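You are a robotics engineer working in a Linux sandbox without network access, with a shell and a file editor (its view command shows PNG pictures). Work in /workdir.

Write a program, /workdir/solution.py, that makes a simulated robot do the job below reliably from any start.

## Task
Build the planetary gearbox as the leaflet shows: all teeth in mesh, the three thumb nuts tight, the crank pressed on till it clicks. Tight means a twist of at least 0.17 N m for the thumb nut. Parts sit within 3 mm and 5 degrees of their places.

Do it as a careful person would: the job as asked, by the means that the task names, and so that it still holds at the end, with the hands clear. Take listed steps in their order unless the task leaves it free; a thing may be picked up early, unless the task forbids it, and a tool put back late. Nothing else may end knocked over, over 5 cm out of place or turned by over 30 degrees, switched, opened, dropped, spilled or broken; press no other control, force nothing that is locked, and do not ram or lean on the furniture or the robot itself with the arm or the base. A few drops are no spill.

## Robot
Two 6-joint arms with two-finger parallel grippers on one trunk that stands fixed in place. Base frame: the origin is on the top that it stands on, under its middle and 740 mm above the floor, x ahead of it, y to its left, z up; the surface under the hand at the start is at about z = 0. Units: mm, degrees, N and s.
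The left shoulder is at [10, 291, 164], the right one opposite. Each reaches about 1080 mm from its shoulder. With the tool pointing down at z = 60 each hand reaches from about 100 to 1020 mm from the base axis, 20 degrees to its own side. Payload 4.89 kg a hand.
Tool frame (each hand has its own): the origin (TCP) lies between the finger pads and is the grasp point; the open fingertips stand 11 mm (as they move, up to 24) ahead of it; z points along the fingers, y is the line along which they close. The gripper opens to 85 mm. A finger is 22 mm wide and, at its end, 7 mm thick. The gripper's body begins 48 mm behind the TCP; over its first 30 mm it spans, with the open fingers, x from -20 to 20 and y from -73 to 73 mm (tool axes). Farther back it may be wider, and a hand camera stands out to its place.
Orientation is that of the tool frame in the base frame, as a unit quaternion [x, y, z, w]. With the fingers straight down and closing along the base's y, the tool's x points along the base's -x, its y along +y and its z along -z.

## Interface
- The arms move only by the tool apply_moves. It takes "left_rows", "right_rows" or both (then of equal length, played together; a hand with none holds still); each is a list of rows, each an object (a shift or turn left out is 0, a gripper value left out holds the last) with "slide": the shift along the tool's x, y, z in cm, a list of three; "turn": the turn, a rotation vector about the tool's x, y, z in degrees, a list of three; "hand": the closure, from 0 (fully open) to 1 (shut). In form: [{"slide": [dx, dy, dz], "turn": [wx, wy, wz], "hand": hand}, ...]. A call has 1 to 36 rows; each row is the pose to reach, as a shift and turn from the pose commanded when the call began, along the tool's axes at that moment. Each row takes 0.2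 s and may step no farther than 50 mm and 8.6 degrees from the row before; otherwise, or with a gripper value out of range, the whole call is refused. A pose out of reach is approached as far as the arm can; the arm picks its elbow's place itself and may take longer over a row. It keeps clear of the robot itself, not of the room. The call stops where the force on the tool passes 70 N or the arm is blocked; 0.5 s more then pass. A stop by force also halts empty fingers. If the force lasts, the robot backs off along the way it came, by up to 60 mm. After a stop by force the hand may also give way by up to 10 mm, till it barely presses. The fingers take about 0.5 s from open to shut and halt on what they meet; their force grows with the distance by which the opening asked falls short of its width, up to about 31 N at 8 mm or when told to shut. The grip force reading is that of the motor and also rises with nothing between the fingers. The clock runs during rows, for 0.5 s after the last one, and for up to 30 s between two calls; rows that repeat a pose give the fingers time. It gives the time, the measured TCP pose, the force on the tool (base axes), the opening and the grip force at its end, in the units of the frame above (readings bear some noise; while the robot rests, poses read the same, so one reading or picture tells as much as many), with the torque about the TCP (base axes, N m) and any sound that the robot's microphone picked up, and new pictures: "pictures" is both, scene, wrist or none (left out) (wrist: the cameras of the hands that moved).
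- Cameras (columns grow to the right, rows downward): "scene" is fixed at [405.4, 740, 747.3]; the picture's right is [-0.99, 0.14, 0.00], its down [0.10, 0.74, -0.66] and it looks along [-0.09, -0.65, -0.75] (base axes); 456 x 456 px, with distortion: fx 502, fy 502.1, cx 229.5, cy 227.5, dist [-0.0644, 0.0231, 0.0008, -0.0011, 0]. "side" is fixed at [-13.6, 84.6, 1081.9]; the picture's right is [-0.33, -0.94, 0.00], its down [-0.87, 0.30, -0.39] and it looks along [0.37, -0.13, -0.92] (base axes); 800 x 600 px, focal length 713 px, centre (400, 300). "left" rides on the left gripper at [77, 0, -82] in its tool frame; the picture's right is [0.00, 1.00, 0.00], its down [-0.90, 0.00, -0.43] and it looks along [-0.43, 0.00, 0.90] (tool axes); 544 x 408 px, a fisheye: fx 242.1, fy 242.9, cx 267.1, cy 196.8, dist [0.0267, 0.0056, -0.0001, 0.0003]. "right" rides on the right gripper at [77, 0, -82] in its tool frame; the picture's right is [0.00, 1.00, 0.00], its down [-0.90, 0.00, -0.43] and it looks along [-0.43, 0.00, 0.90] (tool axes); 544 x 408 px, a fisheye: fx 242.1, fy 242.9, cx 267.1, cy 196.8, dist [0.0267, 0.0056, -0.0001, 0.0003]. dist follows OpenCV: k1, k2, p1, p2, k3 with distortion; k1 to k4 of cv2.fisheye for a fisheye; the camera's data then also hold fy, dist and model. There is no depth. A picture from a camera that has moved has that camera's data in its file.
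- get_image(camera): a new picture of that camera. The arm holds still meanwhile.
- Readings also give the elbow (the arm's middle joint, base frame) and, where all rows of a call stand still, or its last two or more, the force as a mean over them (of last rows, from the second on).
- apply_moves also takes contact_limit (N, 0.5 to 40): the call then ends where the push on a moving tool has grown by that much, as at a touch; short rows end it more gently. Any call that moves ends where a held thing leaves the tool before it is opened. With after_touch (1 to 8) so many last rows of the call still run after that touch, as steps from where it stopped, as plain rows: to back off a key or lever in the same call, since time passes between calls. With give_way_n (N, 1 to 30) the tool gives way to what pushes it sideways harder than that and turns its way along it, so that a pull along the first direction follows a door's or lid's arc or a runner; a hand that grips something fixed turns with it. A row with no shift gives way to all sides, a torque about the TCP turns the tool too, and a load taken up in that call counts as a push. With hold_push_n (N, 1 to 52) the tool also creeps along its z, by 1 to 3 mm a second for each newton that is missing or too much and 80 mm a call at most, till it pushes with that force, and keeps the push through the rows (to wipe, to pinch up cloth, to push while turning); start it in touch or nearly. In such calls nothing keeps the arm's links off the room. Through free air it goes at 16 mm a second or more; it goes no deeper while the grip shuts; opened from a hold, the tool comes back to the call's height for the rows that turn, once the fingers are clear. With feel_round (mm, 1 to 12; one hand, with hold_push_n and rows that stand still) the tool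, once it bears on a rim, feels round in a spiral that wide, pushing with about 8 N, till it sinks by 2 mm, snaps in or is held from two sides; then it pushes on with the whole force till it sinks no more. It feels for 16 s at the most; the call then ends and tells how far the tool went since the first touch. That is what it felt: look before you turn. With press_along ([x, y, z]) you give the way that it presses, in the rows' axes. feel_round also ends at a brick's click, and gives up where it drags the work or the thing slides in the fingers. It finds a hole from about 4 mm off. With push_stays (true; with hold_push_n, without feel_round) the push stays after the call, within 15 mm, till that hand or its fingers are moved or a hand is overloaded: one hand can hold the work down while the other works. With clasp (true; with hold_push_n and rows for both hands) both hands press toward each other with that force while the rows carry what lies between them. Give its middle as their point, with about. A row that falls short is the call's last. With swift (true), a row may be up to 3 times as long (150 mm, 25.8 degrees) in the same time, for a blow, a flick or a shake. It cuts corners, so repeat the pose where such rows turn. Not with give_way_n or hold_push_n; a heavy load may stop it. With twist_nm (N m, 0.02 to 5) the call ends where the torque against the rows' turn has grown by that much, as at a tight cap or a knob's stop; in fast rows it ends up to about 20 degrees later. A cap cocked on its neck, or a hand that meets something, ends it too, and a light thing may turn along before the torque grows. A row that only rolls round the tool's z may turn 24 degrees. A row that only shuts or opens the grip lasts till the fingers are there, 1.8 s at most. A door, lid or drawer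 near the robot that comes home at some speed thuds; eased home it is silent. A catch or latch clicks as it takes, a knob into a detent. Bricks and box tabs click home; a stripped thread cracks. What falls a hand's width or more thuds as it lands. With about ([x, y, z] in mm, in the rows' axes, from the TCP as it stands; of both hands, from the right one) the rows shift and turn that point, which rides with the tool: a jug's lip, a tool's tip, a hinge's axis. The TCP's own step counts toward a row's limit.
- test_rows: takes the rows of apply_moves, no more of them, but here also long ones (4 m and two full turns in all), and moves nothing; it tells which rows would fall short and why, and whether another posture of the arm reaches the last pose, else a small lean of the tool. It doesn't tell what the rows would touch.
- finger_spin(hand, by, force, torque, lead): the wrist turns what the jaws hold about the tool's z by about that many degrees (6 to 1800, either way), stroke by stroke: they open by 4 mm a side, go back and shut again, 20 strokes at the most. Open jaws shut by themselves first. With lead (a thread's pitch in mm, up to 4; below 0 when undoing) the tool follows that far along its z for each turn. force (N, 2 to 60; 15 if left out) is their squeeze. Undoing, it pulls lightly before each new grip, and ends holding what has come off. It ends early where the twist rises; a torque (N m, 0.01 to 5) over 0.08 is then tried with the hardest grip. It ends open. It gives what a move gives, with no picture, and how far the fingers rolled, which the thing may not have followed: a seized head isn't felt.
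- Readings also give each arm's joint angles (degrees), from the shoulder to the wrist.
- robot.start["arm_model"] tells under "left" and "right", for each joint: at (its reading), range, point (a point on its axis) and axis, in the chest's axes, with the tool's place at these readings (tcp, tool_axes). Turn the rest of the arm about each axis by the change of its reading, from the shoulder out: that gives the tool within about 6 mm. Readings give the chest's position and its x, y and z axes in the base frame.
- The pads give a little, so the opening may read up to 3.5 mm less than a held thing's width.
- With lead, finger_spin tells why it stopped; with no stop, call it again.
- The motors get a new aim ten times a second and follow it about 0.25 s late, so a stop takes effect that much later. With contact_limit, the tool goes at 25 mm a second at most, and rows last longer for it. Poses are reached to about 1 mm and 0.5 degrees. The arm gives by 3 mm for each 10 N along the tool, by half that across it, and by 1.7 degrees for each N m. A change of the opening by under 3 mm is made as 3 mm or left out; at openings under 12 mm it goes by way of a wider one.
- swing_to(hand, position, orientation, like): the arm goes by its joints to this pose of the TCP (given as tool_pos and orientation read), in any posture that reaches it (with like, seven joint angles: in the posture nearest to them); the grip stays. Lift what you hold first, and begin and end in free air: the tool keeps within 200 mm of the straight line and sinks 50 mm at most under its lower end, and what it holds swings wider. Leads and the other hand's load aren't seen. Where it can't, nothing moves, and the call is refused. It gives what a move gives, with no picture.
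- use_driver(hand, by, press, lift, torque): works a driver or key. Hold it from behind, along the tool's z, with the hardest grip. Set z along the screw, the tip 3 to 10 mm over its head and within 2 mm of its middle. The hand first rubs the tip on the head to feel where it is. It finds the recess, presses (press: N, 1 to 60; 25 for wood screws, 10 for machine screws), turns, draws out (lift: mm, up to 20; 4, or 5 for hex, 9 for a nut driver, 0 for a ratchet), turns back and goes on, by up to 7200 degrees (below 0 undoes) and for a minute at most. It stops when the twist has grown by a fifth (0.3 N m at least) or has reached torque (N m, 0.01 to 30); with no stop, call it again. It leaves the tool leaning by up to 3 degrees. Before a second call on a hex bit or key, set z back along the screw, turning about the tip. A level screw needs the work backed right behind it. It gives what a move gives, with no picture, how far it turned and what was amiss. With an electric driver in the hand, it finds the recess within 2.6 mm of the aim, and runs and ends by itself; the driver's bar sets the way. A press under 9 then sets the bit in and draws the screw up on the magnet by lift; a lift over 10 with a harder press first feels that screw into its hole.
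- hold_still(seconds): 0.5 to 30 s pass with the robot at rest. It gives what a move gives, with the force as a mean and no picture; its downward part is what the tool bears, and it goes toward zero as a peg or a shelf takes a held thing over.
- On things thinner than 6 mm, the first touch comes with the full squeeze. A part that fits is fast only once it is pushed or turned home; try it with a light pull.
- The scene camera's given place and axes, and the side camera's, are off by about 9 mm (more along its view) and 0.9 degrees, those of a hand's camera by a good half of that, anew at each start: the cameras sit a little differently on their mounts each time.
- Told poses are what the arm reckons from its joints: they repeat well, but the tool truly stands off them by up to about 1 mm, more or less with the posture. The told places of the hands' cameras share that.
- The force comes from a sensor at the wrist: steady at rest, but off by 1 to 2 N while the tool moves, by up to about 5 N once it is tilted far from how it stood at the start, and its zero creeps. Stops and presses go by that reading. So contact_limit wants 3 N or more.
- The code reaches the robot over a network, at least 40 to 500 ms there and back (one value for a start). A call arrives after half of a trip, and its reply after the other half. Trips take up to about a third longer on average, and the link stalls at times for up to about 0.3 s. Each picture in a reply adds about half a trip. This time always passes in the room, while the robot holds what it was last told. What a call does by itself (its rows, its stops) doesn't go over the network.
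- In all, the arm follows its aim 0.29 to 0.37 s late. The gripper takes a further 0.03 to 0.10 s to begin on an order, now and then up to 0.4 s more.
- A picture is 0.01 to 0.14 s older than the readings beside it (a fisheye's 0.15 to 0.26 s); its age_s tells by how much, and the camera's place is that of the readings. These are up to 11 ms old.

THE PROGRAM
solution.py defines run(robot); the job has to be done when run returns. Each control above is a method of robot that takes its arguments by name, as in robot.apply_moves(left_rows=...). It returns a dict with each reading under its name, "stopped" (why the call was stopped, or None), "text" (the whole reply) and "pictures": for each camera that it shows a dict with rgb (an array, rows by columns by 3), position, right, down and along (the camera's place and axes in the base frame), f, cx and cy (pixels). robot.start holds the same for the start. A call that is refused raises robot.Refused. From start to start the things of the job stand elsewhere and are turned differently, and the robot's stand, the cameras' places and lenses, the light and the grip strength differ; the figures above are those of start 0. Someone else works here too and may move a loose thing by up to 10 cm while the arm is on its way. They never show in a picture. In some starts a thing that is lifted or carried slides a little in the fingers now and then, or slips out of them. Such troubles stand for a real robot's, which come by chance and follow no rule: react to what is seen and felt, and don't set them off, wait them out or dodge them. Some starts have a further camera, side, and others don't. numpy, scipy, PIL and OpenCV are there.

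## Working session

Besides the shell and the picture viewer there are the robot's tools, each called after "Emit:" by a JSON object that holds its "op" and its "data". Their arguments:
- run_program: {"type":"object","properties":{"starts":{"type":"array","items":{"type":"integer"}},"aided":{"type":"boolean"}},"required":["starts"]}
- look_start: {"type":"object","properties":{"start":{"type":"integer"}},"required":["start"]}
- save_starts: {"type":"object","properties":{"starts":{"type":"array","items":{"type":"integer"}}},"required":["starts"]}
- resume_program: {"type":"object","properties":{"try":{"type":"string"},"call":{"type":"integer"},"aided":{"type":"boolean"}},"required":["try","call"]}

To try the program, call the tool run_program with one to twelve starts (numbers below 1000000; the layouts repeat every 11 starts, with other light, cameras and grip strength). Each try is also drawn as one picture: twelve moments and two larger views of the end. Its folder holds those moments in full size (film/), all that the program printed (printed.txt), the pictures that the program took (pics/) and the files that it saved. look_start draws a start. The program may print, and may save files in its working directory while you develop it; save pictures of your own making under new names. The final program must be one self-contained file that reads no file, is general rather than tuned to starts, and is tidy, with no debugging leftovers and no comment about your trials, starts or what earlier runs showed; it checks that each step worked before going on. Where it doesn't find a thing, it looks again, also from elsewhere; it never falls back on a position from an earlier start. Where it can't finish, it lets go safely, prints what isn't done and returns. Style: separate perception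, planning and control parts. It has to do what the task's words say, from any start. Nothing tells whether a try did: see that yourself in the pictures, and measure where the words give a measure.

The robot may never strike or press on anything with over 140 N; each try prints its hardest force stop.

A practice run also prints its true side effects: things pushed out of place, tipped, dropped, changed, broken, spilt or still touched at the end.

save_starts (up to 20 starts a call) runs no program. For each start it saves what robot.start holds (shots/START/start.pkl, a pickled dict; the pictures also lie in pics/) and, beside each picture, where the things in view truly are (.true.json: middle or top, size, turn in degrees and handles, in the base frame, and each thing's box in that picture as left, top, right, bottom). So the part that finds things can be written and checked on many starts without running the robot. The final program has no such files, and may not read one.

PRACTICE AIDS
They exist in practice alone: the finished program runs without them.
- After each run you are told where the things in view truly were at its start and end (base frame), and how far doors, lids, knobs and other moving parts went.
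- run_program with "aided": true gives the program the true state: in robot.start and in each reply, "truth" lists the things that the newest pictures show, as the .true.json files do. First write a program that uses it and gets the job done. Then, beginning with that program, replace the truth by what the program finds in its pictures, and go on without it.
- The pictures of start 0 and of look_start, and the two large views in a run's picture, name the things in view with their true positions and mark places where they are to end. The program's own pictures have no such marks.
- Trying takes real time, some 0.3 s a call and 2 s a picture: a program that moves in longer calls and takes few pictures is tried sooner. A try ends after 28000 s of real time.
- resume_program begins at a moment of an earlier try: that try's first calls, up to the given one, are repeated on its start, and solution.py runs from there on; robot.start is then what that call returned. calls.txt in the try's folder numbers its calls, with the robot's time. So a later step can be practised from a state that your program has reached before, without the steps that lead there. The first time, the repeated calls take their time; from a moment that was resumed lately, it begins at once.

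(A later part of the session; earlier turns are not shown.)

Emit:
{"op": "run_program", "data": {"starts": [140,141,142,143,144,145,146,147,148,149,150]}}

```text
start 140: the program ran to its end; ended at 1461 s after 555 calls; force stops 0; side effects: none; picture: runs/025_start140/film.png
truly, at the start (base frame, mm): gearbox base middle [187.0, 119.0, 29.0], turned -88.0 degrees; ring gear middle [392.0, 294.0, 10.0], turned -75.0 degrees; planet carrier middle [205.0, 545.0, 14.0], turned 133.0 degrees; planet gear middle [439.0, 52.0, 12.0], turned 41.0 degrees; planet gear middle [449.0, 478.0, 12.0], turned -171.0 degrees; planet gear middle [326.0, 461.0, 12.0], turned 98.0 degrees; sun gear middle [260.0, 338.0, 26.0], turned -138.0 degrees; spacer middle [411.0, -87.0, 8.0], turned -14.0 degrees; spacer middle [302.0, 13.0, 8.0], turned 68.0 degrees; spacer middle [155.0, -38.0, 8.0], turned -28.0 degrees; bearing bridge middle [161.0, -145.0, 7.0], turned 91.0 degrees; thumb nut middle [379.0, -302.0, 7.0], turned -18.0 degrees; thumb nut middle [331.0, -192.0, 7.0], turned -106.0 degrees; thumb nut middle [305.0, -271.0, 7.0], turned 13.0 degrees; crank middle [351.0, -58.0, 10.0], turned 15.0 degrees; gearbox leaflet middle [629.0, 43.0, 133.0], turned -91.0 degrees
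truly, at the end (base frame, mm): gearbox base middle [189.0, 116.0, 29.0], turned -90.0 degrees; ring gear middle [196.0, 116.0, 20.0], turned -90.0 degrees; planet carrier middle [194.0, 124.0, 24.0], turned 150.0 degrees; planet gear middle [208.0, 85.0, 30.0], turned 29.0 degrees; planet gear middle [154.0, 116.0, 30.0], turned 178.0 degrees; planet gear middle [208.0, 147.0, 30.0], turned 88.0 degrees; sun gear middle [190.0, 116.0, 44.0], turned -132.0 degrees; spacer middle [155.0, 176.0, 37.0], turned -18.0 degrees; spacer middle [258.0, 115.0, 37.0], turned 65.0 degrees; spacer middle [154.0, 56.0, 37.0], turned -29.0 degrees; bearing bridge middle [181.0, 100.0, 52.0], turned 150.0 degrees; thumb nut middle [155.0, 176.0, 56.0], turned -47.0 degrees; thumb nut middle [154.0, 57.0, 56.0], turned -133.0 degrees; thumb nut middle [258.0, 116.0, 56.0], turned 46.0 degrees; crank middle [201.0, 129.0, 78.0], turned 49.0 degrees
The gearbox is built.
calls 555 real 1571 cpu 172

start 141: the program ran to its end; ended at 1443 s after 592 calls; force stops 0; side effects: none; picture: runs/025_start141/film.png
truly, at the start (base frame, mm): gearbox base middle [278.0, -46.0, 29.0], turned 165.0 degrees; ring gear middle [375.0, 218.0, 10.0], turned 84.0 degrees; planet carrier middle [72.0, 113.0, 14.0], turned -92.0 degrees; planet gear middle [560.0, 214.0, 12.0], turned 147.0 degrees; planet gear middle [452.0, 43.0, 12.0], turned -157.0 degrees; planet gear middle [468.0, 431.0, 12.0], turned 29.0 degrees; sun gear middle [213.0, 246.0, 26.0], turned -85.0 degrees; spacer middle [105.0, -118.0, 8.0], turned 13.0 degrees; spacer middle [226.0, -338.0, 8.0], turned 45.0 degrees; spacer middle [453.0, -147.0, 8.0], turned 0.0 degrees; bearing bridge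 middle [434.0, -409.0, 7.0], turned 178.0 degrees; thumb nut middle [177.0, -406.0, 7.0], turned -92.0 degrees; thumb nut middle [272.0, -190.0, 7.0], turned 95.0 degrees; thumb nut middle [220.0, -215.0, 7.0], turned -77.0 degrees; crank middle [306.0, -298.0, 10.0], turned -62.0 degrees; gearbox leaflet middle [611.0, -48.0, 133.0], turned -95.0 degrees
truly, at the end (base frame, mm): gearbox base middle [278.0, -50.0, 29.0], turned 161.0 degrees; ring gear middle [274.0, -45.0, 20.0], turned 41.0 degrees; planet carrier middle [269.0, -52.0, 24.0], turned -78.0 degrees; planet gear middle [302.0, -77.0, 30.0], turned 162.0 degrees; planet gear middle [290.0, -16.0, 30.0], turned -168.0 degrees; planet gear middle [243.0, -57.0, 30.0], turned 11.0 degrees; sun gear middle [279.0, -50.0, 44.0], turned -96.0 degrees; spacer middle [256.0, -115.0, 37.0], turned 9.0 degrees; spacer middle [233.0, 2.0, 37.0], turned 71.0 degrees; spacer middle [345.0, -37.0, 37.0], turned -4.0 degrees; bearing bridge middle [273.0, -67.0, 52.0], turned 161.0 degrees; thumb nut middle [233.0, 2.0, 56.0], turned -7.0 degrees; thumb nut middle [256.0, -115.0, 56.0], turned 157.0 degrees; thumb nut middle [346.0, -37.0, 56.0], turned -106.0 degrees; crank middle [296.0, -52.0, 78.0], turned -6.0 degrees
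The gearbox is built.
calls 592 real 1622 cpu 202

start 142: the program ran to its end; ended at 1422 s after 562 calls; force stops 0; side effects: none; picture: runs/025_start142/film.png
truly, at the start (base frame, mm): gearbox base middle [245.0, -60.0, 29.0], turned 0.0 degrees; ring gear middle [181.0, 174.0, 10.0], turned 74.0 degrees; planet carrier middle [502.0, 414.0, 14.0], turned 119.0 degrees; planet gear middle [403.0, -90.0, 12.0], turned 169.0 degrees; planet gear middle [419.0, 136.0, 12.0], turned -122.0 degrees; planet gear middle [395.0, 330.0, 12.0], turned 26.0 degrees; sun gear middle [318.0, 319.0, 26.0], turned 125.0 degrees; spacer middle [404.0, 2.0, 8.0], turned -87.0 degrees; spacer middle [193.0, -356.0, 8.0], turned 127.0 degrees; spacer middle [281.0, -255.0, 8.0], turned -144.0 degrees; bearing bridge middle [421.0, -250.0, 7.0], turned -99.0 degrees; thumb nut middle [498.0, -130.0, 7.0], turned -134.0 degrees; thumb nut middle [244.0, -346.0, 7.0], turned 9.0 degrees; thumb nut middle [419.0, -366.0, 7.0], turned -13.0 degrees; crank middle [97.0, -283.0, 10.0], turned -48.0 degrees; gearbox leaflet middle [634.0, -30.0, 133.0], turned -90.0 degrees
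truly, at the end (base frame, mm): gearbox base middle [243.0, -62.0, 29.0], turned -2.0 degrees; ring gear middle [238.0, -66.0, 20.0], turned 118.0 degrees; planet carrier middle [252.0, -58.0, 24.0], turned 119.0 degrees; planet gear middle [276.0, -45.0, 30.0], turned 176.0 degrees; planet gear middle [214.0, -44.0, 30.0], turned -121.0 degrees; planet gear middle [243.0, -98.0, 30.0], turned 26.0 degrees; sun gear middle [244.0, -62.0, 44.0], turned 105.0 degrees; spacer middle [302.0, -99.0, 37.0], turned -87.0 degrees; spacer middle [247.0, 7.0, 37.0], turned 122.0 degrees; spacer middle [183.0, -94.0, 37.0], turned -146.0 degrees; bearing bridge middle [259.0, -72.0, 52.0], turned -122.0 degrees; thumb nut middle [302.0, -99.0, 56.0], turned -78.0 degrees; thumb nut middle [182.0, -94.0, 56.0], turned 109.0 degrees; thumb nut middle [246.0, 7.0, 56.0], turned -44.0 degrees; crank middle [227.0, -66.0, 78.0], turned -165.0 degrees
The gearbox is built.
calls 562 real 1523 cpu 173

start 143: the program ran to its end; ended at 1418 s after 570 calls; force stops 0; side effects: none; picture: runs/025_start143/film.png
truly, at the start (base frame, mm): gearbox base middle [270.0, -40.0, 29.0], turned -129.0 degrees; ring gear middle [228.0, 211.0, 10.0], turned -87.0 degrees; planet carrier middle [278.0, 391.0, 14.0], turned 121.0 degrees; planet gear middle [364.0, 120.0, 12.0], turned 125.0 degrees; planet gear middle [458.0, -52.0, 12.0], turned 120.0 degrees; planet gear middle [425.0, 222.0, 12.0], turned -76.0 degrees; sun gear middle [483.0, 331.0, 26.0], turned 122.0 degrees; spacer middle [277.0, -308.0, 8.0], turned -152.0 degrees; spacer middle [439.0, -453.0, 8.0], turned -97.0 degrees; spacer middle [230.0, -285.0, 8.0], turned -114.0 degrees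; bearing bridge middle [374.0, -323.0, 7.0], turned 96.0 degrees; thumb nut middle [457.0, 53.0, 7.0], turned 112.0 degrees; thumb nut middle [235.0, -406.0, 7.0], turned 118.0 degrees; thumb nut middle [453.0, -155.0, 7.0], turned -26.0 degrees; crank middle [197.0, -214.0, 10.0], turned -153.0 degrees; gearbox leaflet middle [624.0, -52.0, 133.0], turned -86.0 degrees
truly, at the end (base frame, mm): gearbox base middle [269.0, -42.0, 29.0], turned -130.0 degrees; ring gear middle [274.0, -47.0, 20.0], turned -130.0 degrees; planet carrier middle [278.0, -39.0, 24.0], turned 109.0 degrees; planet gear middle [303.0, -30.0, 30.0], turned 111.0 degrees; planet gear middle [263.0, -77.0, 30.0], turned 111.0 degrees; planet gear middle [242.0, -19.0, 30.0], turned -68.0 degrees; sun gear middle [269.0, -42.0, 44.0], turned 122.0 degrees; spacer middle [204.0, -65.0, 37.0], turned -124.0 degrees; spacer middle [281.0, 26.0, 37.0], turned -100.0 degrees; spacer middle [322.0, -86.0, 37.0], turned -87.0 degrees; bearing bridge middle [252.0, -48.0, 52.0], turned 110.0 degrees; thumb nut middle [280.0, 26.0, 56.0], turned 85.0 degrees; thumb nut middle [204.0, -66.0, 56.0], turned -148.0 degrees; thumb nut middle [322.0, -86.0, 56.0], turned -30.0 degrees; crank middle [278.0, -57.0, 78.0], turned -58.0 degrees
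The gearbox is built.
calls 570 real 1469 cpu 183

start 144: the program ran to its end; ended at 1424 s after 596 calls; force stops 0; side effects: none; picture: runs/025_start144/film.png
truly, at the start (base frame, mm): gearbox base middle [297.0, 93.0, 29.0], turned -81.0 degrees; ring gear middle [318.0, 296.0, 10.0], turned -87.0 degrees; planet carrier middle [259.0, 439.0, 14.0], turned -177.0 degrees; planet gear middle [443.0, 202.0, 12.0], turned -74.0 degrees; planet gear middle [397.0, 573.0, 12.0], turned -151.0 degrees; planet gear middle [474.0, 449.0, 12.0], turned -26.0 degrees; sun gear middle [97.0, 139.0, 26.0], turned -119.0 degrees; spacer middle [168.0, 9.0, 8.0], turned -35.0 degrees; spacer middle [193.0, -33.0, 8.0], turned -40.0 degrees; spacer middle [205.0, -280.0, 8.0], turned -159.0 degrees; bearing bridge middle [395.0, -122.0, 7.0], turned 23.0 degrees; thumb nut middle [241.0, -171.0, 7.0], turned 52.0 degrees; thumb nut middle [349.0, -310.0, 7.0], turned -73.0 degrees; thumb nut middle [464.0, 138.0, 7.0], turned -150.0 degrees; crank middle [380.0, -391.0, 10.0], turned 157.0 degrees; gearbox leaflet middle [634.0, 70.0, 133.0], turned -90.0 degrees
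truly, at the end (base frame, mm): gearbox base middle [295.0, 92.0, 29.0], turned -82.0 degrees; ring gear middle [302.0, 93.0, 20.0], turned -82.0 degrees; planet carrier middle [298.0, 101.0, 24.0], turned 157.0 degrees; planet gear middle [309.0, 125.0, 30.0], turned -80.0 degrees; planet gear middle [259.0, 88.0, 30.0], turned -139.0 degrees; planet gear middle [316.0, 64.0, 30.0], turned -19.0 degrees; sun gear middle [295.0, 92.0, 44.0], turned -131.0 degrees; spacer middle [270.0, 28.0, 37.0], turned -37.0 degrees; spacer middle [252.0, 146.0, 37.0], turned -45.0 degrees; spacer middle [363.0, 102.0, 37.0], turned -136.0 degrees; bearing bridge middle [284.0, 105.0, 52.0], turned 38.0 degrees; thumb nut middle [269.0, 28.0, 56.0], turned 79.0 degrees; thumb nut middle [252.0, 146.0, 56.0], turned 55.0 degrees; thumb nut middle [363.0, 102.0, 56.0], turned -170.0 degrees; crank middle [306.0, 105.0, 78.0], turned 50.0 degrees
Setback: the planet gear has slid in the fingers.
Setback: a part slipped out of the right hand.
The gearbox is built.
calls 596 real 1556 cpu 182

start 145: the program ran to its end; ended at 1448 s after 543 calls; force stops 0; side effects: none; picture: runs/025_start145/film.png
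truly, at the start (base frame, mm): gearbox base middle [286.0, 29.0, 29.0], turned 96.0 degrees; ring gear middle [229.0, 219.0, 10.0], turned 94.0 degrees; planet carrier middle [395.0, 258.0, 14.0], turned 64.0 degrees; planet gear middle [239.0, 347.0, 12.0], turned -83.0 degrees; planet gear middle [382.0, -108.0, 12.0], turned -96.0 degrees; planet gear middle [87.0, 159.0, 12.0], turned 147.0 degrees; sun gear middle [360.0, 459.0, 26.0], turned -45.0 degrees; spacer middle [334.0, -128.0, 8.0], turned 94.0 degrees; spacer middle [432.0, 37.0, 8.0], turned 136.0 degrees; spacer middle [228.0, -397.0, 8.0], turned -13.0 degrees; bearing bridge middle [306.0, -238.0, 7.0], turned 89.0 degrees; thumb nut middle [123.0, -194.0, 7.0], turned -144.0 degrees; thumb nut middle [441.0, 136.0, 7.0], turned -61.0 degrees; thumb nut middle [152.0, 16.0, 7.0], turned -47.0 degrees; crank middle [452.0, -340.0, 10.0], turned -29.0 degrees; gearbox leaflet middle [594.0, -2.0, 133.0], turned -90.0 degrees
truly, at the end (base frame, mm): gearbox base middle [284.0, 31.0, 29.0], turned 91.0 degrees; ring gear middle [277.0, 31.0, 20.0], turned 91.0 degrees; planet carrier middle [293.0, 31.0, 24.0], turned 90.0 degrees; planet gear middle [320.0, 31.0, 30.0], turned -147.0 degrees; planet gear middle [266.0, 0.0, 30.0], turned -89.0 degrees; planet gear middle [266.0, 61.0, 30.0], turned 152.0 degrees; sun gear middle [284.0, 31.0, 44.0], turned -47.0 degrees; spacer middle [215.0, 30.0, 37.0], turned 90.0 degrees; spacer middle [320.0, -29.0, 37.0], turned 131.0 degrees; spacer middle [318.0, 91.0, 37.0], turned 12.0 degrees; bearing bridge middle [266.0, 30.0, 52.0], turned 91.0 degrees; thumb nut middle [320.0, -28.0, 56.0], turned -58.0 degrees; thumb nut middle [318.0,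 91.0, 56.0], turned -91.0 degrees; thumb nut middle [215.0, 30.0, 56.0], turned 37.0 degrees; crank middle [296.0, 18.0, 78.0], turned -48.0 degrees
Setback: the planet gear is not where it was.
The gearbox is built.
calls 543 real 1479 cpu 161

start 146: the program ran to its end; ended at 1444 s after 565 calls; force stops 0; side effects: none; picture: runs/025_start146/film.png
truly, at the start (base frame, mm): gearbox base middle [315.0, -33.0, 29.0], turned -89.0 degrees; ring gear middle [137.0, 168.0, 10.0], turned 164.0 degrees; planet carrier middle [222.0, 475.0, 14.0], turned 86.0 degrees; planet gear middle [406.0, 149.0, 12.0], turned 2.0 degrees; planet gear middle [451.0, 79.0, 12.0], turned 80.0 degrees; planet gear middle [322.0, 253.0, 12.0], turned 174.0 degrees; sun gear middle [245.0, 322.0, 26.0], turned -156.0 degrees; spacer middle [473.0, -400.0, 8.0], turned -125.0 degrees; spacer middle [187.0, -13.0, 8.0], turned 15.0 degrees; spacer middle [464.0, -102.0, 8.0], turned -171.0 degrees; bearing bridge middle [380.0, -289.0, 7.0], turned -4.0 degrees; thumb nut middle [237.0, -280.0, 7.0], turned -30.0 degrees; thumb nut middle [104.0, -214.0, 7.0], turned -133.0 degrees; thumb nut middle [176.0, -157.0, 7.0], turned 162.0 degrees; crank middle [259.0, -421.0, 10.0], turned 150.0 degrees; gearbox leaflet middle [614.0, -36.0, 133.0], turned -90.0 degrees
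truly, at the end (base frame, mm): gearbox base middle [315.0, -36.0, 29.0], turned -94.0 degrees; ring gear middle [311.0, -42.0, 20.0], turned 145.0 degrees; planet carrier middle [319.0, -44.0, 24.0], turned 26.0 degrees; planet gear middle [279.0, -33.0, 30.0], turned -7.0 degrees; planet gear middle [335.0, -6.0, 30.0], turned 83.0 degrees; planet gear middle [331.0, -68.0, 30.0], turned 174.0 degrees; sun gear middle [315.0, -36.0, 44.0], turned -166.0 degrees; spacer middle [276.0, -93.0, 37.0], turned -131.0 degrees; spacer middle [285.0, 26.0, 37.0], turned 10.0 degrees; spacer middle [384.0, -41.0, 37.0], turned -177.0 degrees; bearing bridge middle [307.0, -20.0, 52.0], turned 25.0 degrees; thumb nut middle [384.0, -41.0, 56.0], turned -3.0 degrees; thumb nut middle [285.0, 26.0, 56.0], turned -81.0 degrees; thumb nut middle [276.0, -93.0, 56.0], turned 123.0 degrees; crank middle [332.0, -32.0, 78.0], turned 14.0 degrees
The gearbox is built.
calls 565 real 1600 cpu 191

start 147: the program ran to its end; ended at 1543 s after 602 calls; force stops 0; side effects: none; picture: runs/025_start147/film.png
truly, at the start (base frame, mm): gearbox base middle [207.0, -31.0, 29.0], turned 177.0 degrees; ring gear middle [94.0, 180.0, 10.0], turned -42.0 degrees; planet carrier middle [182.0, 520.0, 14.0], turned -103.0 degrees; planet gear middle [375.0, -86.0, 12.0], turned 158.0 degrees; planet gear middle [385.0, 118.0, 12.0], turned -60.0 degrees; planet gear middle [490.0, 498.0, 12.0], turned -35.0 degrees; sun gear middle [200.0, 382.0, 26.0], turned -93.0 degrees; spacer middle [400.0, -28.0, 8.0], turned -3.0 degrees; spacer middle [421.0, -190.0, 8.0], turned -180.0 degrees; spacer middle [366.0, -253.0, 8.0], turned -128.0 degrees; bearing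 bridge middle [343.0, -357.0, 7.0], turned -92.0 degrees; thumb nut middle [216.0, -334.0, 7.0], turned 98.0 degrees; thumb nut middle [302.0, -154.0, 7.0], turned 158.0 degrees; thumb nut middle [195.0, -268.0, 7.0], turned -162.0 degrees; crank middle [294.0, -237.0, 10.0], turned -93.0 degrees; gearbox leaflet middle [571.0, 73.0, 133.0], turned -93.0 degrees
truly, at the end (base frame, mm): gearbox base middle [206.0, -28.0, 29.0], turned 169.0 degrees; ring gear middle [212.0, -26.0, 20.0], turned -70.0 degrees; planet carrier middle [198.0, -31.0, 24.0], turned -71.0 degrees; planet gear middle [233.0, -52.0, 30.0], turned 141.0 degrees; planet gear middle [213.0, 7.0, 30.0], turned -67.0 degrees; planet gear middle [173.0, -40.0, 30.0], turned -38.0 degrees; sun gear middle [207.0, -28.0, 44.0], turned -90.0 degrees; spacer middle [271.0, -5.0, 37.0], turned -11.0 degrees; spacer middle [194.0, -96.0, 37.0], turned 170.0 degrees; spacer middle [155.0, 17.0, 37.0], turned -133.0 degrees; bearing bridge middle [223.0, -22.0, 52.0], turned -71.0 degrees; thumb nut middle [154.0, 17.0, 56.0], turned -31.0 degrees; thumb nut middle [193.0, -96.0, 56.0], turned 164.0 degrees; thumb nut middle [271.0, -5.0, 56.0], turned -110.0 degrees; crank middle [190.0, -28.0, 78.0], turned 179.0 degrees
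The gearbox is built.
calls 602 real 1593 cpu 192

start 148: the program ran to its end; ended at 1863 s after 731 calls; force stops 0; side effects: none; picture: runs/025_start148/film.png
truly, at the start (base frame, mm): gearbox base middle [386.0, -71.0, 29.0], turned 122.0 degrees; ring gear middle [351.0, 331.0, 10.0], turned -91.0 degrees; planet carrier middle [103.0, 177.0, 14.0], turned -132.0 degrees; planet gear middle [464.0, 391.0, 12.0], turned 165.0 degrees; planet gear middle [468.0, 205.0, 12.0], turned -173.0 degrees; planet gear middle [221.0, 463.0, 12.0], turned 58.0 degrees; sun gear middle [411.0, 134.0, 26.0], turned -35.0 degrees; spacer middle [195.0, -263.0, 8.0], turned 12.0 degrees; spacer middle [249.0, 222.0, 8.0], turned 19.0 degrees; spacer middle [250.0, -191.0, 8.0], turned -93.0 degrees; bearing bridge middle [404.0, -318.0, 7.0], turned -79.0 degrees; thumb nut middle [227.0, -55.0, 7.0], turned -50.0 degrees; thumb nut middle [160.0, -28.0, 7.0], turned -167.0 degrees; thumb nut middle [234.0, 113.0, 7.0], turned 171.0 degrees; crank middle [140.0, -207.0, 10.0], turned 28.0 degrees; gearbox leaflet middle [634.0, 70.0, 133.0], turned -90.0 degrees
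truly, at the end (base frame, mm): gearbox base middle [386.0, -73.0, 29.0], turned 122.0 degrees; ring gear middle [392.0, -76.0, 20.0], turned -119.0 degrees; planet carrier middle [379.0, -68.0, 24.0], turned -120.0 degrees; planet gear middle [355.0, -55.0, 30.0], turned 155.0 degrees; planet gear middle [418.0, -54.0, 30.0], turned -177.0 degrees; planet gear middle [387.0, -108.0, 30.0], turned 63.0 degrees; sun gear middle [387.0, -72.0, 44.0], turned -47.0 degrees; spacer middle [447.0, -106.0, 37.0], turned 8.0 degrees; spacer middle [385.0, -3.0, 37.0], turned 32.0 degrees; spacer middle [327.0, -108.0, 37.0], turned -97.0 degrees; bearing bridge middle [402.0, -80.0, 52.0], turned -118.0 degrees; thumb nut middle [384.0, -4.0, 56.0], turned -127.0 degrees; thumb nut middle [327.0, -109.0, 56.0], turned 161.0 degrees; thumb nut middle [447.0, -105.0, 56.0], turned 142.0 degrees; crank middle [399.0, -60.0, 78.0], turned 45.0 degrees
Setback: a part slipped out of the left hand.
Setback: the planet gear has slid in the fingers.
Setback: a part slipped out of the left hand.
Setback: a part slipped out of the right hand.
The gearbox is built.
calls 731 real 1705 cpu 241

start 149: the program ran to its end; ended at 1419 s after 582 calls; force stops 0; side effects: none; picture: runs/025_start149/film.png
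truly, at the start (base frame, mm): gearbox base middle [276.0, 0.0, 29.0], turned -79.0 degrees; ring gear middle [329.0, 190.0, 10.0], turned -91.0 degrees; planet carrier middle [543.0, 327.0, 14.0], turned -92.0 degrees; planet gear middle [447.0, 141.0, 12.0], turned 99.0 degrees; planet gear middle [490.0, 408.0, 12.0], turned 177.0 degrees; planet gear middle [206.0, 167.0, 12.0], turned 3.0 degrees; sun gear middle [139.0, 118.0, 26.0], turned 171.0 degrees; spacer middle [429.0, -234.0, 8.0], turned -4.0 degrees; spacer middle [244.0, -127.0, 8.0], turned 141.0 degrees; spacer middle [120.0, -139.0, 8.0], turned -7.0 degrees; bearing bridge middle [381.0, -357.0, 7.0], turned -72.0 degrees; thumb nut middle [313.0, -169.0, 7.0], turned -113.0 degrees; thumb nut middle [449.0, -45.0, 7.0], turned -118.0 degrees; thumb nut middle [401.0, -140.0, 7.0], turned 125.0 degrees; crank middle [245.0, -285.0, 10.0], turned -121.0 degrees; gearbox leaflet middle [616.0, 10.0, 133.0], turned -83.0 degrees
truly, at the end (base frame, mm): gearbox base middle [275.0, 3.0, 29.0], turned -84.0 degrees; ring gear middle [282.0, 4.0, 20.0], turned -83.0 degrees; planet carrier middle [266.0, 2.0, 24.0], turned -83.0 degrees; planet gear middle [297.0, -25.0, 30.0], turned 97.0 degrees; planet gear middle [240.0, -1.0, 30.0], turned -172.0 degrees; planet gear middle [289.0, 36.0, 30.0], turned 7.0 degrees; sun gear middle [275.0, 3.0, 44.0], turned 171.0 degrees; spacer middle [344.0, 11.0, 37.0], turned -11.0 degrees; spacer middle [248.0, -60.0, 37.0], turned 134.0 degrees; spacer middle [234.0, 59.0, 37.0], turned -13.0 degrees; bearing bridge middle [292.0, 5.0, 52.0], turned -83.0 degrees; thumb nut middle [234.0, 59.0, 56.0], turned 142.0 degrees; thumb nut middle [343.0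, 11.0, 56.0], turned -39.0 degrees; thumb nut middle [247.0, -60.0, 56.0], turned 150.0 degrees; crank middle [258.0, 6.0, 78.0], turned 171.0 degrees
Setback: the planet gear has slid in the fingers.
Setback: a part slipped out of the right hand.
The gearbox is built.
calls 582 real 1518 cpu 179

start 150: the program ran to its end; ended at 2118 s after 907 calls; force stops 0; side effects: none; picture: runs/025_start150/film.png
truly, at the start (base frame, mm): gearbox base middle [225.0, -78.0, 29.0], turned 25.0 degrees; ring gear middle [372.0, 151.0, 10.0], turned -88.0 degrees; planet carrier middle [551.0, 256.0, 14.0], turned 153.0 degrees; planet gear middle [505.0, 367.0, 12.0], turned 150.0 degrees; planet gear middle [386.0, -117.0, 12.0], turned 95.0 degrees; planet gear middle [359.0, 294.0, 12.0], turned -78.0 degrees; sun gear middle [201.0, 250.0, 26.0], turned 30.0 degrees; spacer middle [348.0, -300.0, 8.0], turned 71.0 degrees; spacer middle [228.0, -330.0, 8.0], turned -178.0 degrees; spacer middle [220.0, -385.0, 8.0], turned 20.0 degrees; bearing bridge middle [437.0, -422.0, 7.0], turned 123.0 degrees; thumb nut middle [438.0, -235.0, 7.0], turned 154.0 degrees; thumb nut middle [388.0, -36.0, 7.0], turned -105.0 degrees; thumb nut middle [292.0, -402.0, 7.0], turned 51.0 degrees; crank middle [178.0, -294.0, 10.0], turned 93.0 degrees; gearbox leaflet middle [640.0, -109.0, 133.0], turned -90.0 degrees
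truly, at the end (base frame, mm): gearbox base middle [224.0, -78.0, 29.0], turned 21.0 degrees; ring gear middle [231.0, -78.0, 20.0], turned -99.0 degrees; planet carrier middle [230.0, -71.0, 24.0], turned 141.0 degrees; planet gear middle [189.0, -72.0, 30.0], turned 110.0 degrees; planet gear middle [237.0, -111.0, 30.0], turned 82.0 degrees; planet gear middle [247.0, -50.0, 30.0], turned -69.0 degrees; sun gear middle [224.0, -77.0, 44.0], turned 36.0 degrees; spacer middle [293.0, -89.0, 37.0], turned 178.0 degrees; spacer middle [181.0, -132.0, 37.0], turned -154.0 degrees; spacer middle [200.0, -13.0, 37.0], turned 46.0 degrees; bearing bridge middle [214.0, -91.0, 52.0], turned 141.0 degrees; thumb nut middle [180.0, -131.0, 56.0], turned 160.0 degrees; thumb nut middle [292.0, -89.0, 56.0], turned -112.0 degrees; thumb nut middle [200.0, -13.0, 56.0], turned 29.0 degrees; crank middle [238.0, -67.0, 78.0], turned 38.0 degrees
Setback: the ring gear has slid in the fingers.
Setback: the ring gear has slid in the fingers.
Setback: the ring gear has slid in the fingers.
Setback: the planet gear has slid in the fingers.
Setback: the planet gear has slid in the fingers.
Setback: a part slipped out of the left hand.
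Setback: a part slipped out of the right hand.
Setback: a part slipped out of the right hand.
The gearbox is built.
calls 907 real 1842 cpu 265
```

```bash
cd /workdir; ls runs/025_start150 | grep -v "^ck" | head; for d in runs/025*; do echo "$(basename $d): $(grep '# square' $d/trace.txt | tr '\n' ' ') $(awk '/===== \(13, 3\)/{f=1} f && /stopped at/{printf "%s ", $4}' $d/trace.txt)"; done; grep -n "SETBACK\|in hand\|gripped\|# plan" runs/025_start150/trace.txt | head -70 | cut -c1-200
```

```text
calls.txt
film
film.png
pics
printed.txt
rec.pkl
solution.py
trace.txt
025_start140:    # square 30.0 0.11  61.15 
025_start141:    # square 0.0 0.33  60.93 
025_start142:    # square 0.0 0.22  60.7 
025_start143:    # square 0.0 0.12  60.76 
025_start144:    # square -33.0 0.28    # square 3.0 0.28  61.01 
025_start145:    # square 30.0 0.14  61.14 
025_start146:    # square 30.0 0.19  61.02 
025_start147:    # square 30.0 0.39  60.84 
025_start148:    # square 33.0 0.3  60.76 
025_start149:    # square 0.0 0.23  61.51 
025_start150:    # square -27.0 0.23  61.21 
84:   # plan ring gear left True part [364.91 150.83  -0.  ] yaw 32.20 tilt 0.00 pick yaw -3 tilt 0 goal [224.81 -78.22  10.  ] yaw 24.48 tilt 0.00 tilt 0
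91:   # plan ring gear left True part [365.89 151.12  -0.  ] yaw 32.21 tilt 0.00 pick yaw -3 tilt 0 goal [224.81 -78.22  10.  ] yaw 24.48 tilt 0.00 tilt 0
99:   # gripped 11.9 12.0 seen [-0.36  0.04  0.6 ] [ 0.06 -0.04 -0.3 ] 0.8 717 apart 0.44
104:   # in hand [ 0.66 -0.22  0.17] [-0.04  0.08 -1.93] 0.76 682 apart 1.89
105:   # SETBACK the ring gear has slid in the fingers checkpoint 80 
150:   # plan ring gear left True part [365.69 151.26  -0.  ] yaw 34.77 tilt 0.00 pick yaw -110 tilt 0 goal [225.41 -78.11  10.  ] yaw 24.48 tilt 0.00 tilt 0
155:   # plan ring gear left True part [365.59 151.03  -0.  ] yaw 34.75 tilt 0.00 pick yaw -110 tilt 0 goal [225.41 -78.11  10.  ] yaw 24.48 tilt 0.00 tilt 0
163:   # gripped 11.9 12.0 seen [-0.35 -0.39  0.03] [-0.06 -0.11  0.2 ] 0.78 689 apart 0.52
168:   # in hand [ 1.54 -0.01  0.8 ] [0.02 1.02 1.23] 0.78 700 apart 1.97
169:   # SETBACK the ring gear has slid in the fingers checkpoint 131 
222:   # plan ring gear left True part [366.36 152.81  -0.  ] yaw 33.38 tilt 0.00 pick yaw -112 tilt 0 goal [225.43 -78.06  10.  ] yaw 24.59 tilt 0.00 tilt 0
227:   # plan ring gear left True part [366.17 152.57  -0.  ] yaw 33.39 tilt 0.00 pick yaw -112 tilt 0 goal [225.43 -78.06  10.  ] yaw 24.59 tilt 0.00 tilt 0
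235:   # gripped 11.9 12.0 seen [-0.25 -0.28 -0.19] [-0.12 -0.14  0.18] 0.77 683 apart 0.42
240:   # in hand [1.39 0.19 0.93] [-0.06  1.12  2.29] 0.8 712 apart 2.7
241:   # SETBACK the ring gear has slid in the fingers checkpoint 190 
286:   # plan ring gear left True part [366.91 152.95  -0.  ] yaw 30.59 tilt 0.00 pick yaw -114 tilt 0 goal [225.35 -78.12  10.  ] yaw 24.64 tilt 0.00 tilt 0
291:   # plan ring gear left True part [366.57 152.92  -0.  ] yaw 30.57 tilt 0.00 pick yaw -114 tilt 0 goal [225.35 -78.12  10.  ] yaw 24.64 tilt 0.00 tilt 0
299:   # gripped 11.9 12.0 seen [-0.42 -0.18 -0.33] [-0.43  0.    0.12] 0.77 680 apart 0.59
304:   # in hand [-0.17 -0.03  0.06] [-0.    0.04  0.16] 0.81 719 apart 0.21
309:   # in hand [-0.18 -0.08  0.05] [0.03 0.07 0.22] 0.82 723 apart 0.27
323:   # plan planet carrier left True part [546.58 248.15   0.  ] yaw 32.59 tilt 0.00 pick yaw -57 tilt 0 goal [225.31 -78.13  10.  ] yaw 24.35 tilt 0.00 tilt 0
328:   # plan planet carrier left True part [547.29 248.11   0.  ] yaw 32.69 tilt 0.00 pick yaw -57 tilt 0 goal [225.31 -78.13  10.  ] yaw 24.35 tilt 0.00 tilt 0
336:   # gripped 20.0 20.0 seen [ 0.29 -0.02  0.56] [-0.08  0.08  0.4 ] 0.89 201 apart 0.49
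341:   # in hand [-0.05  0.07 -0.04] [-0.22 -0.2  -0.13] 0.87 196 apart 0.09
348:   # in hand [ 0.01  0.03 -0.14] [ 0.02 -0.16 -0.05] 0.87 195 apart 0.06
363:   # plan planet gear right True part [ 385.62 -117.45    0.  ] yaw 6.11 tilt 0.00 pick yaw 6 tilt 0 goal [ 240.18 -110.87   18.  ] yaw -5.98 tilt 0.00 tilt 0
370:   # plan planet gear right True part [ 385.83 -116.92    0.  ] yaw 5.03 tilt 0.00 pick yaw 5 tilt 0 goal [ 240.18 -110.87   18.  ] yaw -5.98 tilt 0.00 tilt 0
378:   # gripped 20.0 20.0 seen [-0.89 -0.06  1.48] [-0.07  1.84  0.15] 0.87 78 apart 0.35
383:   # in hand [ 0.01  0.04 -0.2 ] [-0.19 -0.2  -0.11] 0.96 86 apart 0.09
391:   # in hand [ 0.76  0.22 -1.2 ] [-0.12 -0.51 -0.44] 0.94 87 apart 0.27
407:   # plan planet gear left True part [359.02 293.79   0.  ] yaw 14.18 tilt 0.00 pick yaw -1 tilt 0 goal [247.17 -48.41  18.  ] yaw 25.50 tilt 0.00 tilt 0
414:   # plan planet gear left True part [359.76 294.16   0.  ] yaw 12.19 tilt 0.00 pick yaw -3 tilt 0 goal [247.17 -48.41  18.  ] yaw -4.50 tilt 0.00 tilt 0
422:   # gripped 19.1 20.0 seen [-0.83 -0.33  1.26] [ 0.31  0.57 -0.01] 0.77 72 apart 0.32
427:   # in hand [-0.25 -0.41 -1.12] [-0.01  0.31 -1.71] 0.95 84 apart 1.01
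428:   # SETBACK the planet gear has slid in the fingers checkpoint 309 
450:   # plan planet gear left True part [360.38 293.85   0.  ] yaw 14.69 tilt 0.00 pick yaw -90 tilt 0 goal [247.17 -48.41  18.  ] yaw 25.50 tilt 0.00 tilt 0
455:   # plan planet gear left True part [360.32 293.69   0.  ] yaw 14.87 tilt 0.00 pick yaw -90 tilt 0 goal [247.17 -48.41  18.  ] yaw 25.50 tilt 0.00 tilt 0
463:   # gripped 20.0 20.0 seen [-0.17 -0.22 -0.01] [-0.2   0.44  0.1 ] 0.95 90 apart 0.32
468:   # in hand [ 0.61 -0.04 -0.59] [0.14 0.17 0.18] 0.83 48 apart 0.19
476:   # in hand [ 0.36  0.05 -0.13] [0.14 1.01 0.14] 0.78 66 apart 0.18
492:   # plan planet gear left True part [504.11 366.77   0.  ] yaw 1.59 tilt 0.00 pick yaw -73 tilt 0 goal [188.92 -74.52  18.  ] yaw -6.78 tilt 0.00 tilt 0
497:   # plan planet gear left True part [505.08 367.63   0.  ] yaw 30.67 tilt 0.00 pick yaw -74 tilt 0 goal [188.92 -74.52  18.  ] yaw 23.22 tilt 0.00 tilt 0
505:   # gripped 19.7 20.0 seen [-0.75 -0.22  0.49] [ 0.03 -0.03 -0.08] 0.92 86 apart 0.42
510:   # in hand [ 0.36 -0.07 -0.32] [-0.07  0.32  0.28] 0.83 48 apart 0.14
518:   # in hand [ 0.49  0.19 -0.26] [-0.47  0.89  6.66] 0.87 81 apart 1.54
519:   # SETBACK the planet gear has slid in the fingers checkpoint 363 
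540:   # plan planet gear left True part [504.77 367.05   0.  ] yaw 23.04 tilt 0.00 pick yaw -97 tilt 0 goal [189.36 -74.65  18.  ] yaw 23.91 tilt 0.00 tilt 0
546:   # plan planet gear left True part [504.68 367.16   0.  ] yaw 23.06 tilt 0.00 pick yaw -97 tilt 0 goal [189.36 -74.65  18.  ] yaw 23.91 tilt 0.00 tilt 0
554:   # gripped 20.0 20.0 seen [-0.44 -0.35  0.19] [ 0.14 -0.13  0.03] 0.91 85 apart 0.41
556:   # SETBACK a part slipped out of the left hand checkpoint 390 
585:   # plan planet gear left True part [504.02 367.27   0.  ] yaw 7.60 tilt 0.00 pick yaw 83 tilt 0 goal [189.36 -74.65  18.  ] yaw -36.09 tilt 0.00 tilt 0
590:   # plan planet gear left True part [503.97 367.82   0.  ] yaw 7.60 tilt 0.00 pick yaw 83 tilt 0 goal [189.36 -74.65  18.  ] yaw -36.09 tilt 0.00 tilt 0
598:   # gripped 19.1 20.0 seen [-0.05 -0.26  0.63] [ 0.16 -0.64  0.31] 0.97 92 apart 0.45
603:   # in hand [-0.12 -0.16  0.43] [-0.01  1.36  0.35] 0.86 44 apart 0.25
611:   # in hand [ 0.55  0.12 -0.58] [-0.19  0.89 -0.09] 0.88 74 apart 0.15
627:   # plan sun gear left False part [201.03 250.9    0.  ] yaw 29.26 tilt 0.00 pick yaw 29 tilt 5 goal [200.04 220.07   0.  ] yaw 29.26 tilt 0.00 tilt 5
632:   # plan sun gear left False part [202.15 250.94  -0.  ] yaw 29.61 tilt 0.00 pick yaw 30 tilt 5 goal [200.04 220.07   0.  ] yaw 29.61 tilt 0.00 tilt 5
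640:   # gripped 18.0 18.0 seen [-0.63 -0.42  2.36] [ 0.15 -0.42 -0.07] 0.84 102 apart 0.92
661:   # plan sun gear left True part [199.6  220.15  -0.  ] yaw 29.88 tilt 0.00 pick yaw -60 tilt 0 goal [225.65 -78.01  18.  ] yaw 40.34 tilt 0.00 tilt 0
666:   # plan sun gear left True part [199.61 219.83  -0.  ] yaw 59.99 tilt 0.00 pick yaw -60 tilt 0 goal [225.65 -78.01  18.  ] yaw 70.34 tilt 0.00 tilt 0
674:   # gripped 18.0 18.0 seen [-0.22 -0.03 -0.14] [ 0.31 -0.53  0.12] 0.81 92 apart 0.21
679:   # in hand [ 0.02 -0.12  0.33] [0.29 0.64 0.24] 0.75 92 apart 0.15
687:   # in hand [ 0.31 -0.13 -0.55] [ 0.04 -0.24  0.06] 0.78 89 apart 0.14
704:   # plan spacer right False part [ 227.63 -331.28    0.  ] yaw 0.99 tilt 0.00 pick yaw 16 tilt 15 goal [ 279.99 -240.01    0.  ] yaw 0.99 tilt 0.00 tilt 15
711:   # plan spacer right False part [ 227.86 -330.3     0.  ] yaw 0.00 tilt 0.00 pick yaw 15 tilt 15 goal [ 279.99 -240.01    0.  ] yaw 0.00 tilt 0.00 tilt 15
719:   # gripped 14.8 15.0 seen [ 0.48 -0.16  0.09] [-0.01  0.55 -0.01] 0.96 22 apart 0.41
740:   # plan spacer right True part [ 280.07 -240.56    0.  ] yaw 0.96 tilt 0.00 pick yaw -74 tilt 0 goal [ 185.19 -134.91   30.  ] yaw 30.00 tilt 0.00 tilt 0
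745:   # plan spacer right True part [ 280.17 -240.33   -0.  ] yaw 1.55 tilt 0.00 pick yaw -73 tilt 0 goal [ 185.19 -134.91   30.  ] yaw 30.00 tilt 0.00 tilt 0
753:   # gripped 14.5 15.0 seen [ 0.01 -0.11 -0.  ] [-0.    0.15  0.  ] 1.0 22 apart 0.11
758:   # in hand [-0.17 -0.06  0.16] [ 0.01 -0.18 -0.  ] 1.0 23 apart 0.06
```

```bash
cd /workdir && for d in runs/025*; do awk -v n=$(basename $d) '/SETBACK a part slipped/{f=1; c=0} f && /# examined/{print n, $0; f=0}' $d/trace.txt | cut -c1-200; done; cat dev/x/drop.py; cat dev/load.py | head -60; cat dev/off/ck.py
```

```text
025_start144    # examined crank [ 374.46 -410.71    9.96] ('[ 354.91 -414.86   -0.  ] yaw 12.54 tilt 0.00', 0.83, 619)
025_start148    # examined planet carrier [126.77 145.84   6.78] ('[126.47 145.89   0.  ] yaw 107.45 tilt 0.00', 0.89, 833)
025_start148    # examined spacer [250.68 220.86   7.4 ] ('[250.58 221.15  -0.  ] yaw 19.89 tilt 0.00', np.float64(0.99), 213)
025_start148    # examined thumb nut [267.41 -17.43   7.37] ('[267.5  -18.92  13.1 ] yaw 1.29 tilt 180.00', 0.98, 384)
025_start149    # examined thumb nut [ 323.58 -185.05    7.37] ('[ 318.59 -177.38   11.95] yaw 30.46 tilt 90.00', 0.93, 340)
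025_start150    # examined planet gear [503.55 367.07   8.35] ('[504.02 367.27   0.  ] yaw 7.60 tilt 0.00', 0.87, 576)
025_start150    # examined spacer [ 288.92 -228.49    7.4 ] ('[ 294.18 -234.12    7.7 ] yaw -132.36 tilt 90.00', 0.9, 216)
025_start150    # examined thumb nut [ 339.38 -399.51    7.37] ('[ 339.25 -399.36    0.  ] yaw 0.98 tilt 0.00', 0.98, 377)
def run(robot):
    """Practice only: lets parts fall while they are carried, to try the recovery."""
    rng = np.random.default_rng(int(abs(np.asarray(robot.start['pictures']['left']['rgb'], float).sum())))
    job = Job(robot)
    todo = {k for k in range(14) if rng.random() < DROP_SHARE.get(STEPS[k], 0.34)}
    print('drops at', sorted(todo))
    original = Arm.travel

    def travel(arm, path, opening=None):
        load = job.load
        if (load is not None and load.arm is arm and job.progress[0] in todo and len(path) > 4
                and flat_distance(path[-1][:3, 3], arm.aim[:3, 3]) > 50):
            todo.discard(job.progress[0])
            k = int(rng.integers(2, len(path) + 1)); k = min(k, 34)
            rows = arm._rows(path[:k])
            for row in rows[arm.hand + '_rows'][k - 2:]:
                row['hand'] = max(0.0, 1.0 - (load.grip.width + 25.0) / 85.0)
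            arm._read(robot.apply_moves(**rows)); arm.aim = path[k - 1]
            arm.shut()
            where = (arm.tool @ load.pose)[:3, 3]
            print('DROP', job.progress, load.kind.name, where.round(), 'from gearbox', round(flat_distance(where, job.scene.base[:3, 3])))
            note('DROP', load.kind.name, where.round())
            job.setbacks[job.progress] -= 1
            raise Setback('let fall')
        return original(arm, path, opening)
    Arm.travel = travel
    if job.build():
        print('The gearbox is built.')
    else:
        job.give_up()


DROP_SHARE = {RING: 0.5, CARRIER: 0.6, SUN: 0.6, BRIDGE: 0.6, CRANK: 0.7}
import glob,pickle,sys,time
_src=''.join(open(f).read() for f in sorted(glob.glob('/workdir/dev/'+__import__('os').environ.get('SRC','src')+'/*.py')))
open('/tmp/_all.py','w').write(_src)
exec(compile(_src,'/tmp/_all.py','exec'))
import vis
np.set_printoptions(suppress=True,precision=2,linewidth=170)
def overlay(view,things,size=300,pad=14,others=(),reach=2):
    es=[visible_edges(t,view,others,t.kind.creases) for t in things]
    uv=np.vstack([e[1] for e in es]); cr=np.concatenate([e[3] for e in es])
    if not len(uv): return np.zeros((10,10,3),np.uint8)
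    lo=np.maximum(uv.min(0).astype(int)-pad,0); hi=uv.max(0).astype(int)+pad
    sc=size/max(hi-lo)
    rgb=np.clip(view.image*170*(0.6+0.4*view.free[...,None]),0,255).astype(np.uint8)
    im=cv2.resize(rgb[lo[1]:hi[1],lo[0]:hi[0]],None,fx=sc,fy=sc,interpolation=cv2.INTER_CUBIC)
    for p,c in zip((uv-lo+.5)*sc-.5,cr):
        x,y=np.round(p).astype(int)
        if 0<=y<im.shape[0] and 0<=x<im.shape[1]: im[max(y-1,0):y+1,max(x-1,0):x+1]=(255,0,255) if c else (0,255,0)
    return im
def show(T): return f'{T[:3,3].round(2)} yaw {yaw_of(T):.2f} tilt {tilt_of(T):.2f}'
def unpack(r):
    r=dict(r)
    if r.get('pictures'): r['pictures']={k:{**p,'rgb':cv2.imdecode(p['rgb'],1)} for k,p in r['pictures'].items()}
    return r
def load_rec(name):
    s,log=pickle.load(open(glob.glob(f'/workdir/runs/{name}*/rec.pkl')[0] if '_' not in name else f'/workdir/runs/{name}/rec.pkl','rb')); return unpack(s),log
def tool_of(r,h):
    t=pose(r[h+'_tool_pos']); t[:3,:3]=Rotation.from_quat(r[h+'_orientation']).as_matrix(); return t
def ck_views(name,ck):
    d=pickle.load(open(ck,'rb')); M={h:Mount(*d['mounts'][h]) for h in HANDS}; s,log=load_rec(name); last=s; out={}
    for i,(n,kw,r) in enumerate(log,1):
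        if n=='get_image':
            h=kw['camera']; out[i]=(lambda r=r,h=h,last=last: View(unpack(r)['pictures'][h],M[h],tool_of(last,h),last[h+'_grip_width'],np.zeros((0,4))))
        elif 'left_tool_pos' in r: last=r
    return out,d
def rec_views(name):
    """{call number: (hand, View)}"""
    s,log=load_rec(name); M={}; last=s; out={}
    for i,(n,kw,r) in enumerate(log,1):
        if n=='get_image':
            h=kw['camera']; p=unpack(r)['pictures'][h]
            if h not in M:
                T=pose(s[h+'_tool_pos']); T[:3,:3]=Rotation.from_quat(s[h+'_orientation']).as_matrix(); M[h]=Mount(inverse(T)@camera_pose(p))
            else: out[i]=(h,View(p,M[h],tool_of(last,h),last[h+'_grip_width'],np.zeros((0,4))))
        elif 'left_tool_pos' in r: last=r
    return out,M
def note(*a): print('   #',*a)
def rgb(view): return np.clip(view.image*170*(0.6+0.4*view.free[...,None]),0,255).astype(np.uint8)
K={k.name:k for k in LOOSE_KINDS}
def zoom(v,p,w,n=400,gain=150):
    c=v.project(np.array(p,float)); h=w*v.pixels_per_mm(np.array(p,float))/2
    M=np.array([[2*h/n,0,c[0]-h],[0,2*h/n,c[1]-h]])
    return cv2.warpAffine(np.clip(v.image*gain,0,255).astype(np.uint8),M,(n,n),flags=cv2.INTER_CUBIC|cv2.WARP_INVERSE_MAP)
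import sys; sys.path.insert(0,'/workdir/dev')
from load import *
import load
def job_of(path):
    d=pickle.load(open(path,'rb')); job=Job.__new__(Job); job.arms={}; job.load=job.lost_at=None; job.calibrated=True; job.setbacks=Counter(); job.rounds=Counter(); job.dead_ends=defaultdict(list); vars(job).update(d.get('extra',{}))
    for h in HANDS:
        a=job.arms[h]=Arm.__new__(Arm); vars(a).update(d['arms'][h]); a.mount=Mount(*d['mounts'][h])
        a.chain=Chain(d['start']['arm_model'][h],np.array(d['start']['chest position']))
    job.scene=Scene(np.eye(4)); job.scene.leaflet=d['leaflet']; job.scene.base=d['base']
    job.scene.parts=[Thing(K[n],*r) for n,*r in d['parts']]
    if d.get('load'):
        h,n,p,g,lp,ls=d['load']; job.load=Load(job.arms[h],K[n],Grip(*g),lp,ls,p)
    return job
```

```bash
cd /workdir && grep -l "no way to bring" runs/024*/printed.txt; d=$(dirname $(grep -l "no way to bring" runs/024*/printed.txt | head -1)); grep -n "SETBACK\|examined\|=====" $d/trace.txt | tail -32 | cut -c1-200; ls $d/ck* | tail -22 | tr '\n' ' '; ls dev/x
```

```text
runs/024_start133/printed.txt
835:   # ===== (7, 0) spacer checkpoint 554
836:   # SETBACK there is no way to bring the spacer to its seat checkpoint 554 
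838:   # ===== (7, 0) spacer checkpoint 555
849:   # examined spacer [ 402.61 -137.51   10.57] None
850:   # ===== (7, 0) spacer checkpoint 564
872:   # examined spacer [ 405. -135.   10.] ('[ 407.46 -132.05    7.7 ] yaw -44.25 tilt 90.00', np.float64(0.48), 52)
873:   # ===== (7, 0) spacer checkpoint 583
874:   # SETBACK there is no way to bring the spacer to its seat checkpoint 583 
876:   # ===== (7, 0) spacer checkpoint 584
887:   # examined spacer [ 402.3  -137.36    7.71] ('[ 395.14 -138.1    12.55] yaw 94.63 tilt 106.92', 0.72, 61)
888:   # ===== (7, 0) spacer checkpoint 593
889:   # SETBACK there is no way to bring the spacer to its seat checkpoint 593 
891:   # ===== (7, 0) spacer checkpoint 594
902:   # examined spacer [ 402.2  -137.52   10.4 ] ('[ 406.8  -138.04    4.01] yaw -96.71 tilt 28.58', 0.63, 75)
903:   # ===== (7, 0) spacer checkpoint 603
904:   # SETBACK there is no way to bring the spacer to its seat checkpoint 603 
906:   # ===== (7, 0) spacer checkpoint 604
917:   # examined spacer [ 403.29 -137.64   10.52] ('[ 405.82 -140.29    4.69] yaw -131.35 tilt 27.25', 0.76, 86)
918:   # ===== (7, 0) spacer checkpoint 613
919:   # SETBACK there is no way to bring the spacer to its seat checkpoint 613 
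921:   # ===== (7, 0) spacer checkpoint 614
933:   # examined spacer [ 403.28 -138.07   11.27] ('[ 405.07 -144.44    7.7 ] yaw -157.71 tilt 90.00', np.float64(0.45), 50)
934:   # ===== (7, 0) spacer checkpoint 624
935:   # SETBACK there is no way to bring the spacer to its seat checkpoint 624 
937:   # ===== (7, 0) spacer checkpoint 625
948:   # examined spacer [ 402.25 -137.6     7.71] ('[ 403.63 -139.5     2.6 ] yaw -165.10 tilt 18.01', 0.66, 84)
949:   # ===== (7, 0) spacer checkpoint 634
950:   # SETBACK there is no way to bring the spacer to its seat checkpoint 634 
952:   # ===== (7, 0) spacer checkpoint 635
963:   # examined spacer [ 403.03 -137.3     9.64] ('[ 406.72 -137.69    3.91] yaw -91.03 tilt 30.62', 0.57, 68)
964:   # ===== (7, 0) spacer checkpoint 644
965:   # SETBACK there is no way to bring the spacer to its seat checkpoint 644 
runs/024_start133/ck518.pkl runs/024_start133/ck527.pkl runs/024_start133/ck554.pkl runs/024_start133/ck555.pkl runs/024_start133/ck564.pkl runs/024_start133/ck583.pkl runs/024_start133/ck584.pkl runs/024_start133/ck593.pkl runs/024_start133/ck594.pkl runs/024_start133/ck603.pkl runs/024_start133/ck604.pkl runs/024_start133/ck613.pkl runs/024_start133/ck614.pkl runs/024_start133/ck624.pkl runs/024_start133/ck625.pkl runs/024_start133/ck634.pkl runs/024_start133/ck635.pkl runs/024_start133/ck644.pkl runs/024_start133/ck66.pkl runs/024_start133/ck81.pkl runs/024_start133/ck82.pkl runs/024_start133/ck91.pkl crank1.py
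crank2.py
crank3.py
drop.py
nut1.py
nut2.py
nut3.py
nut4.py
nut5.py
survey.py
touch.py
```

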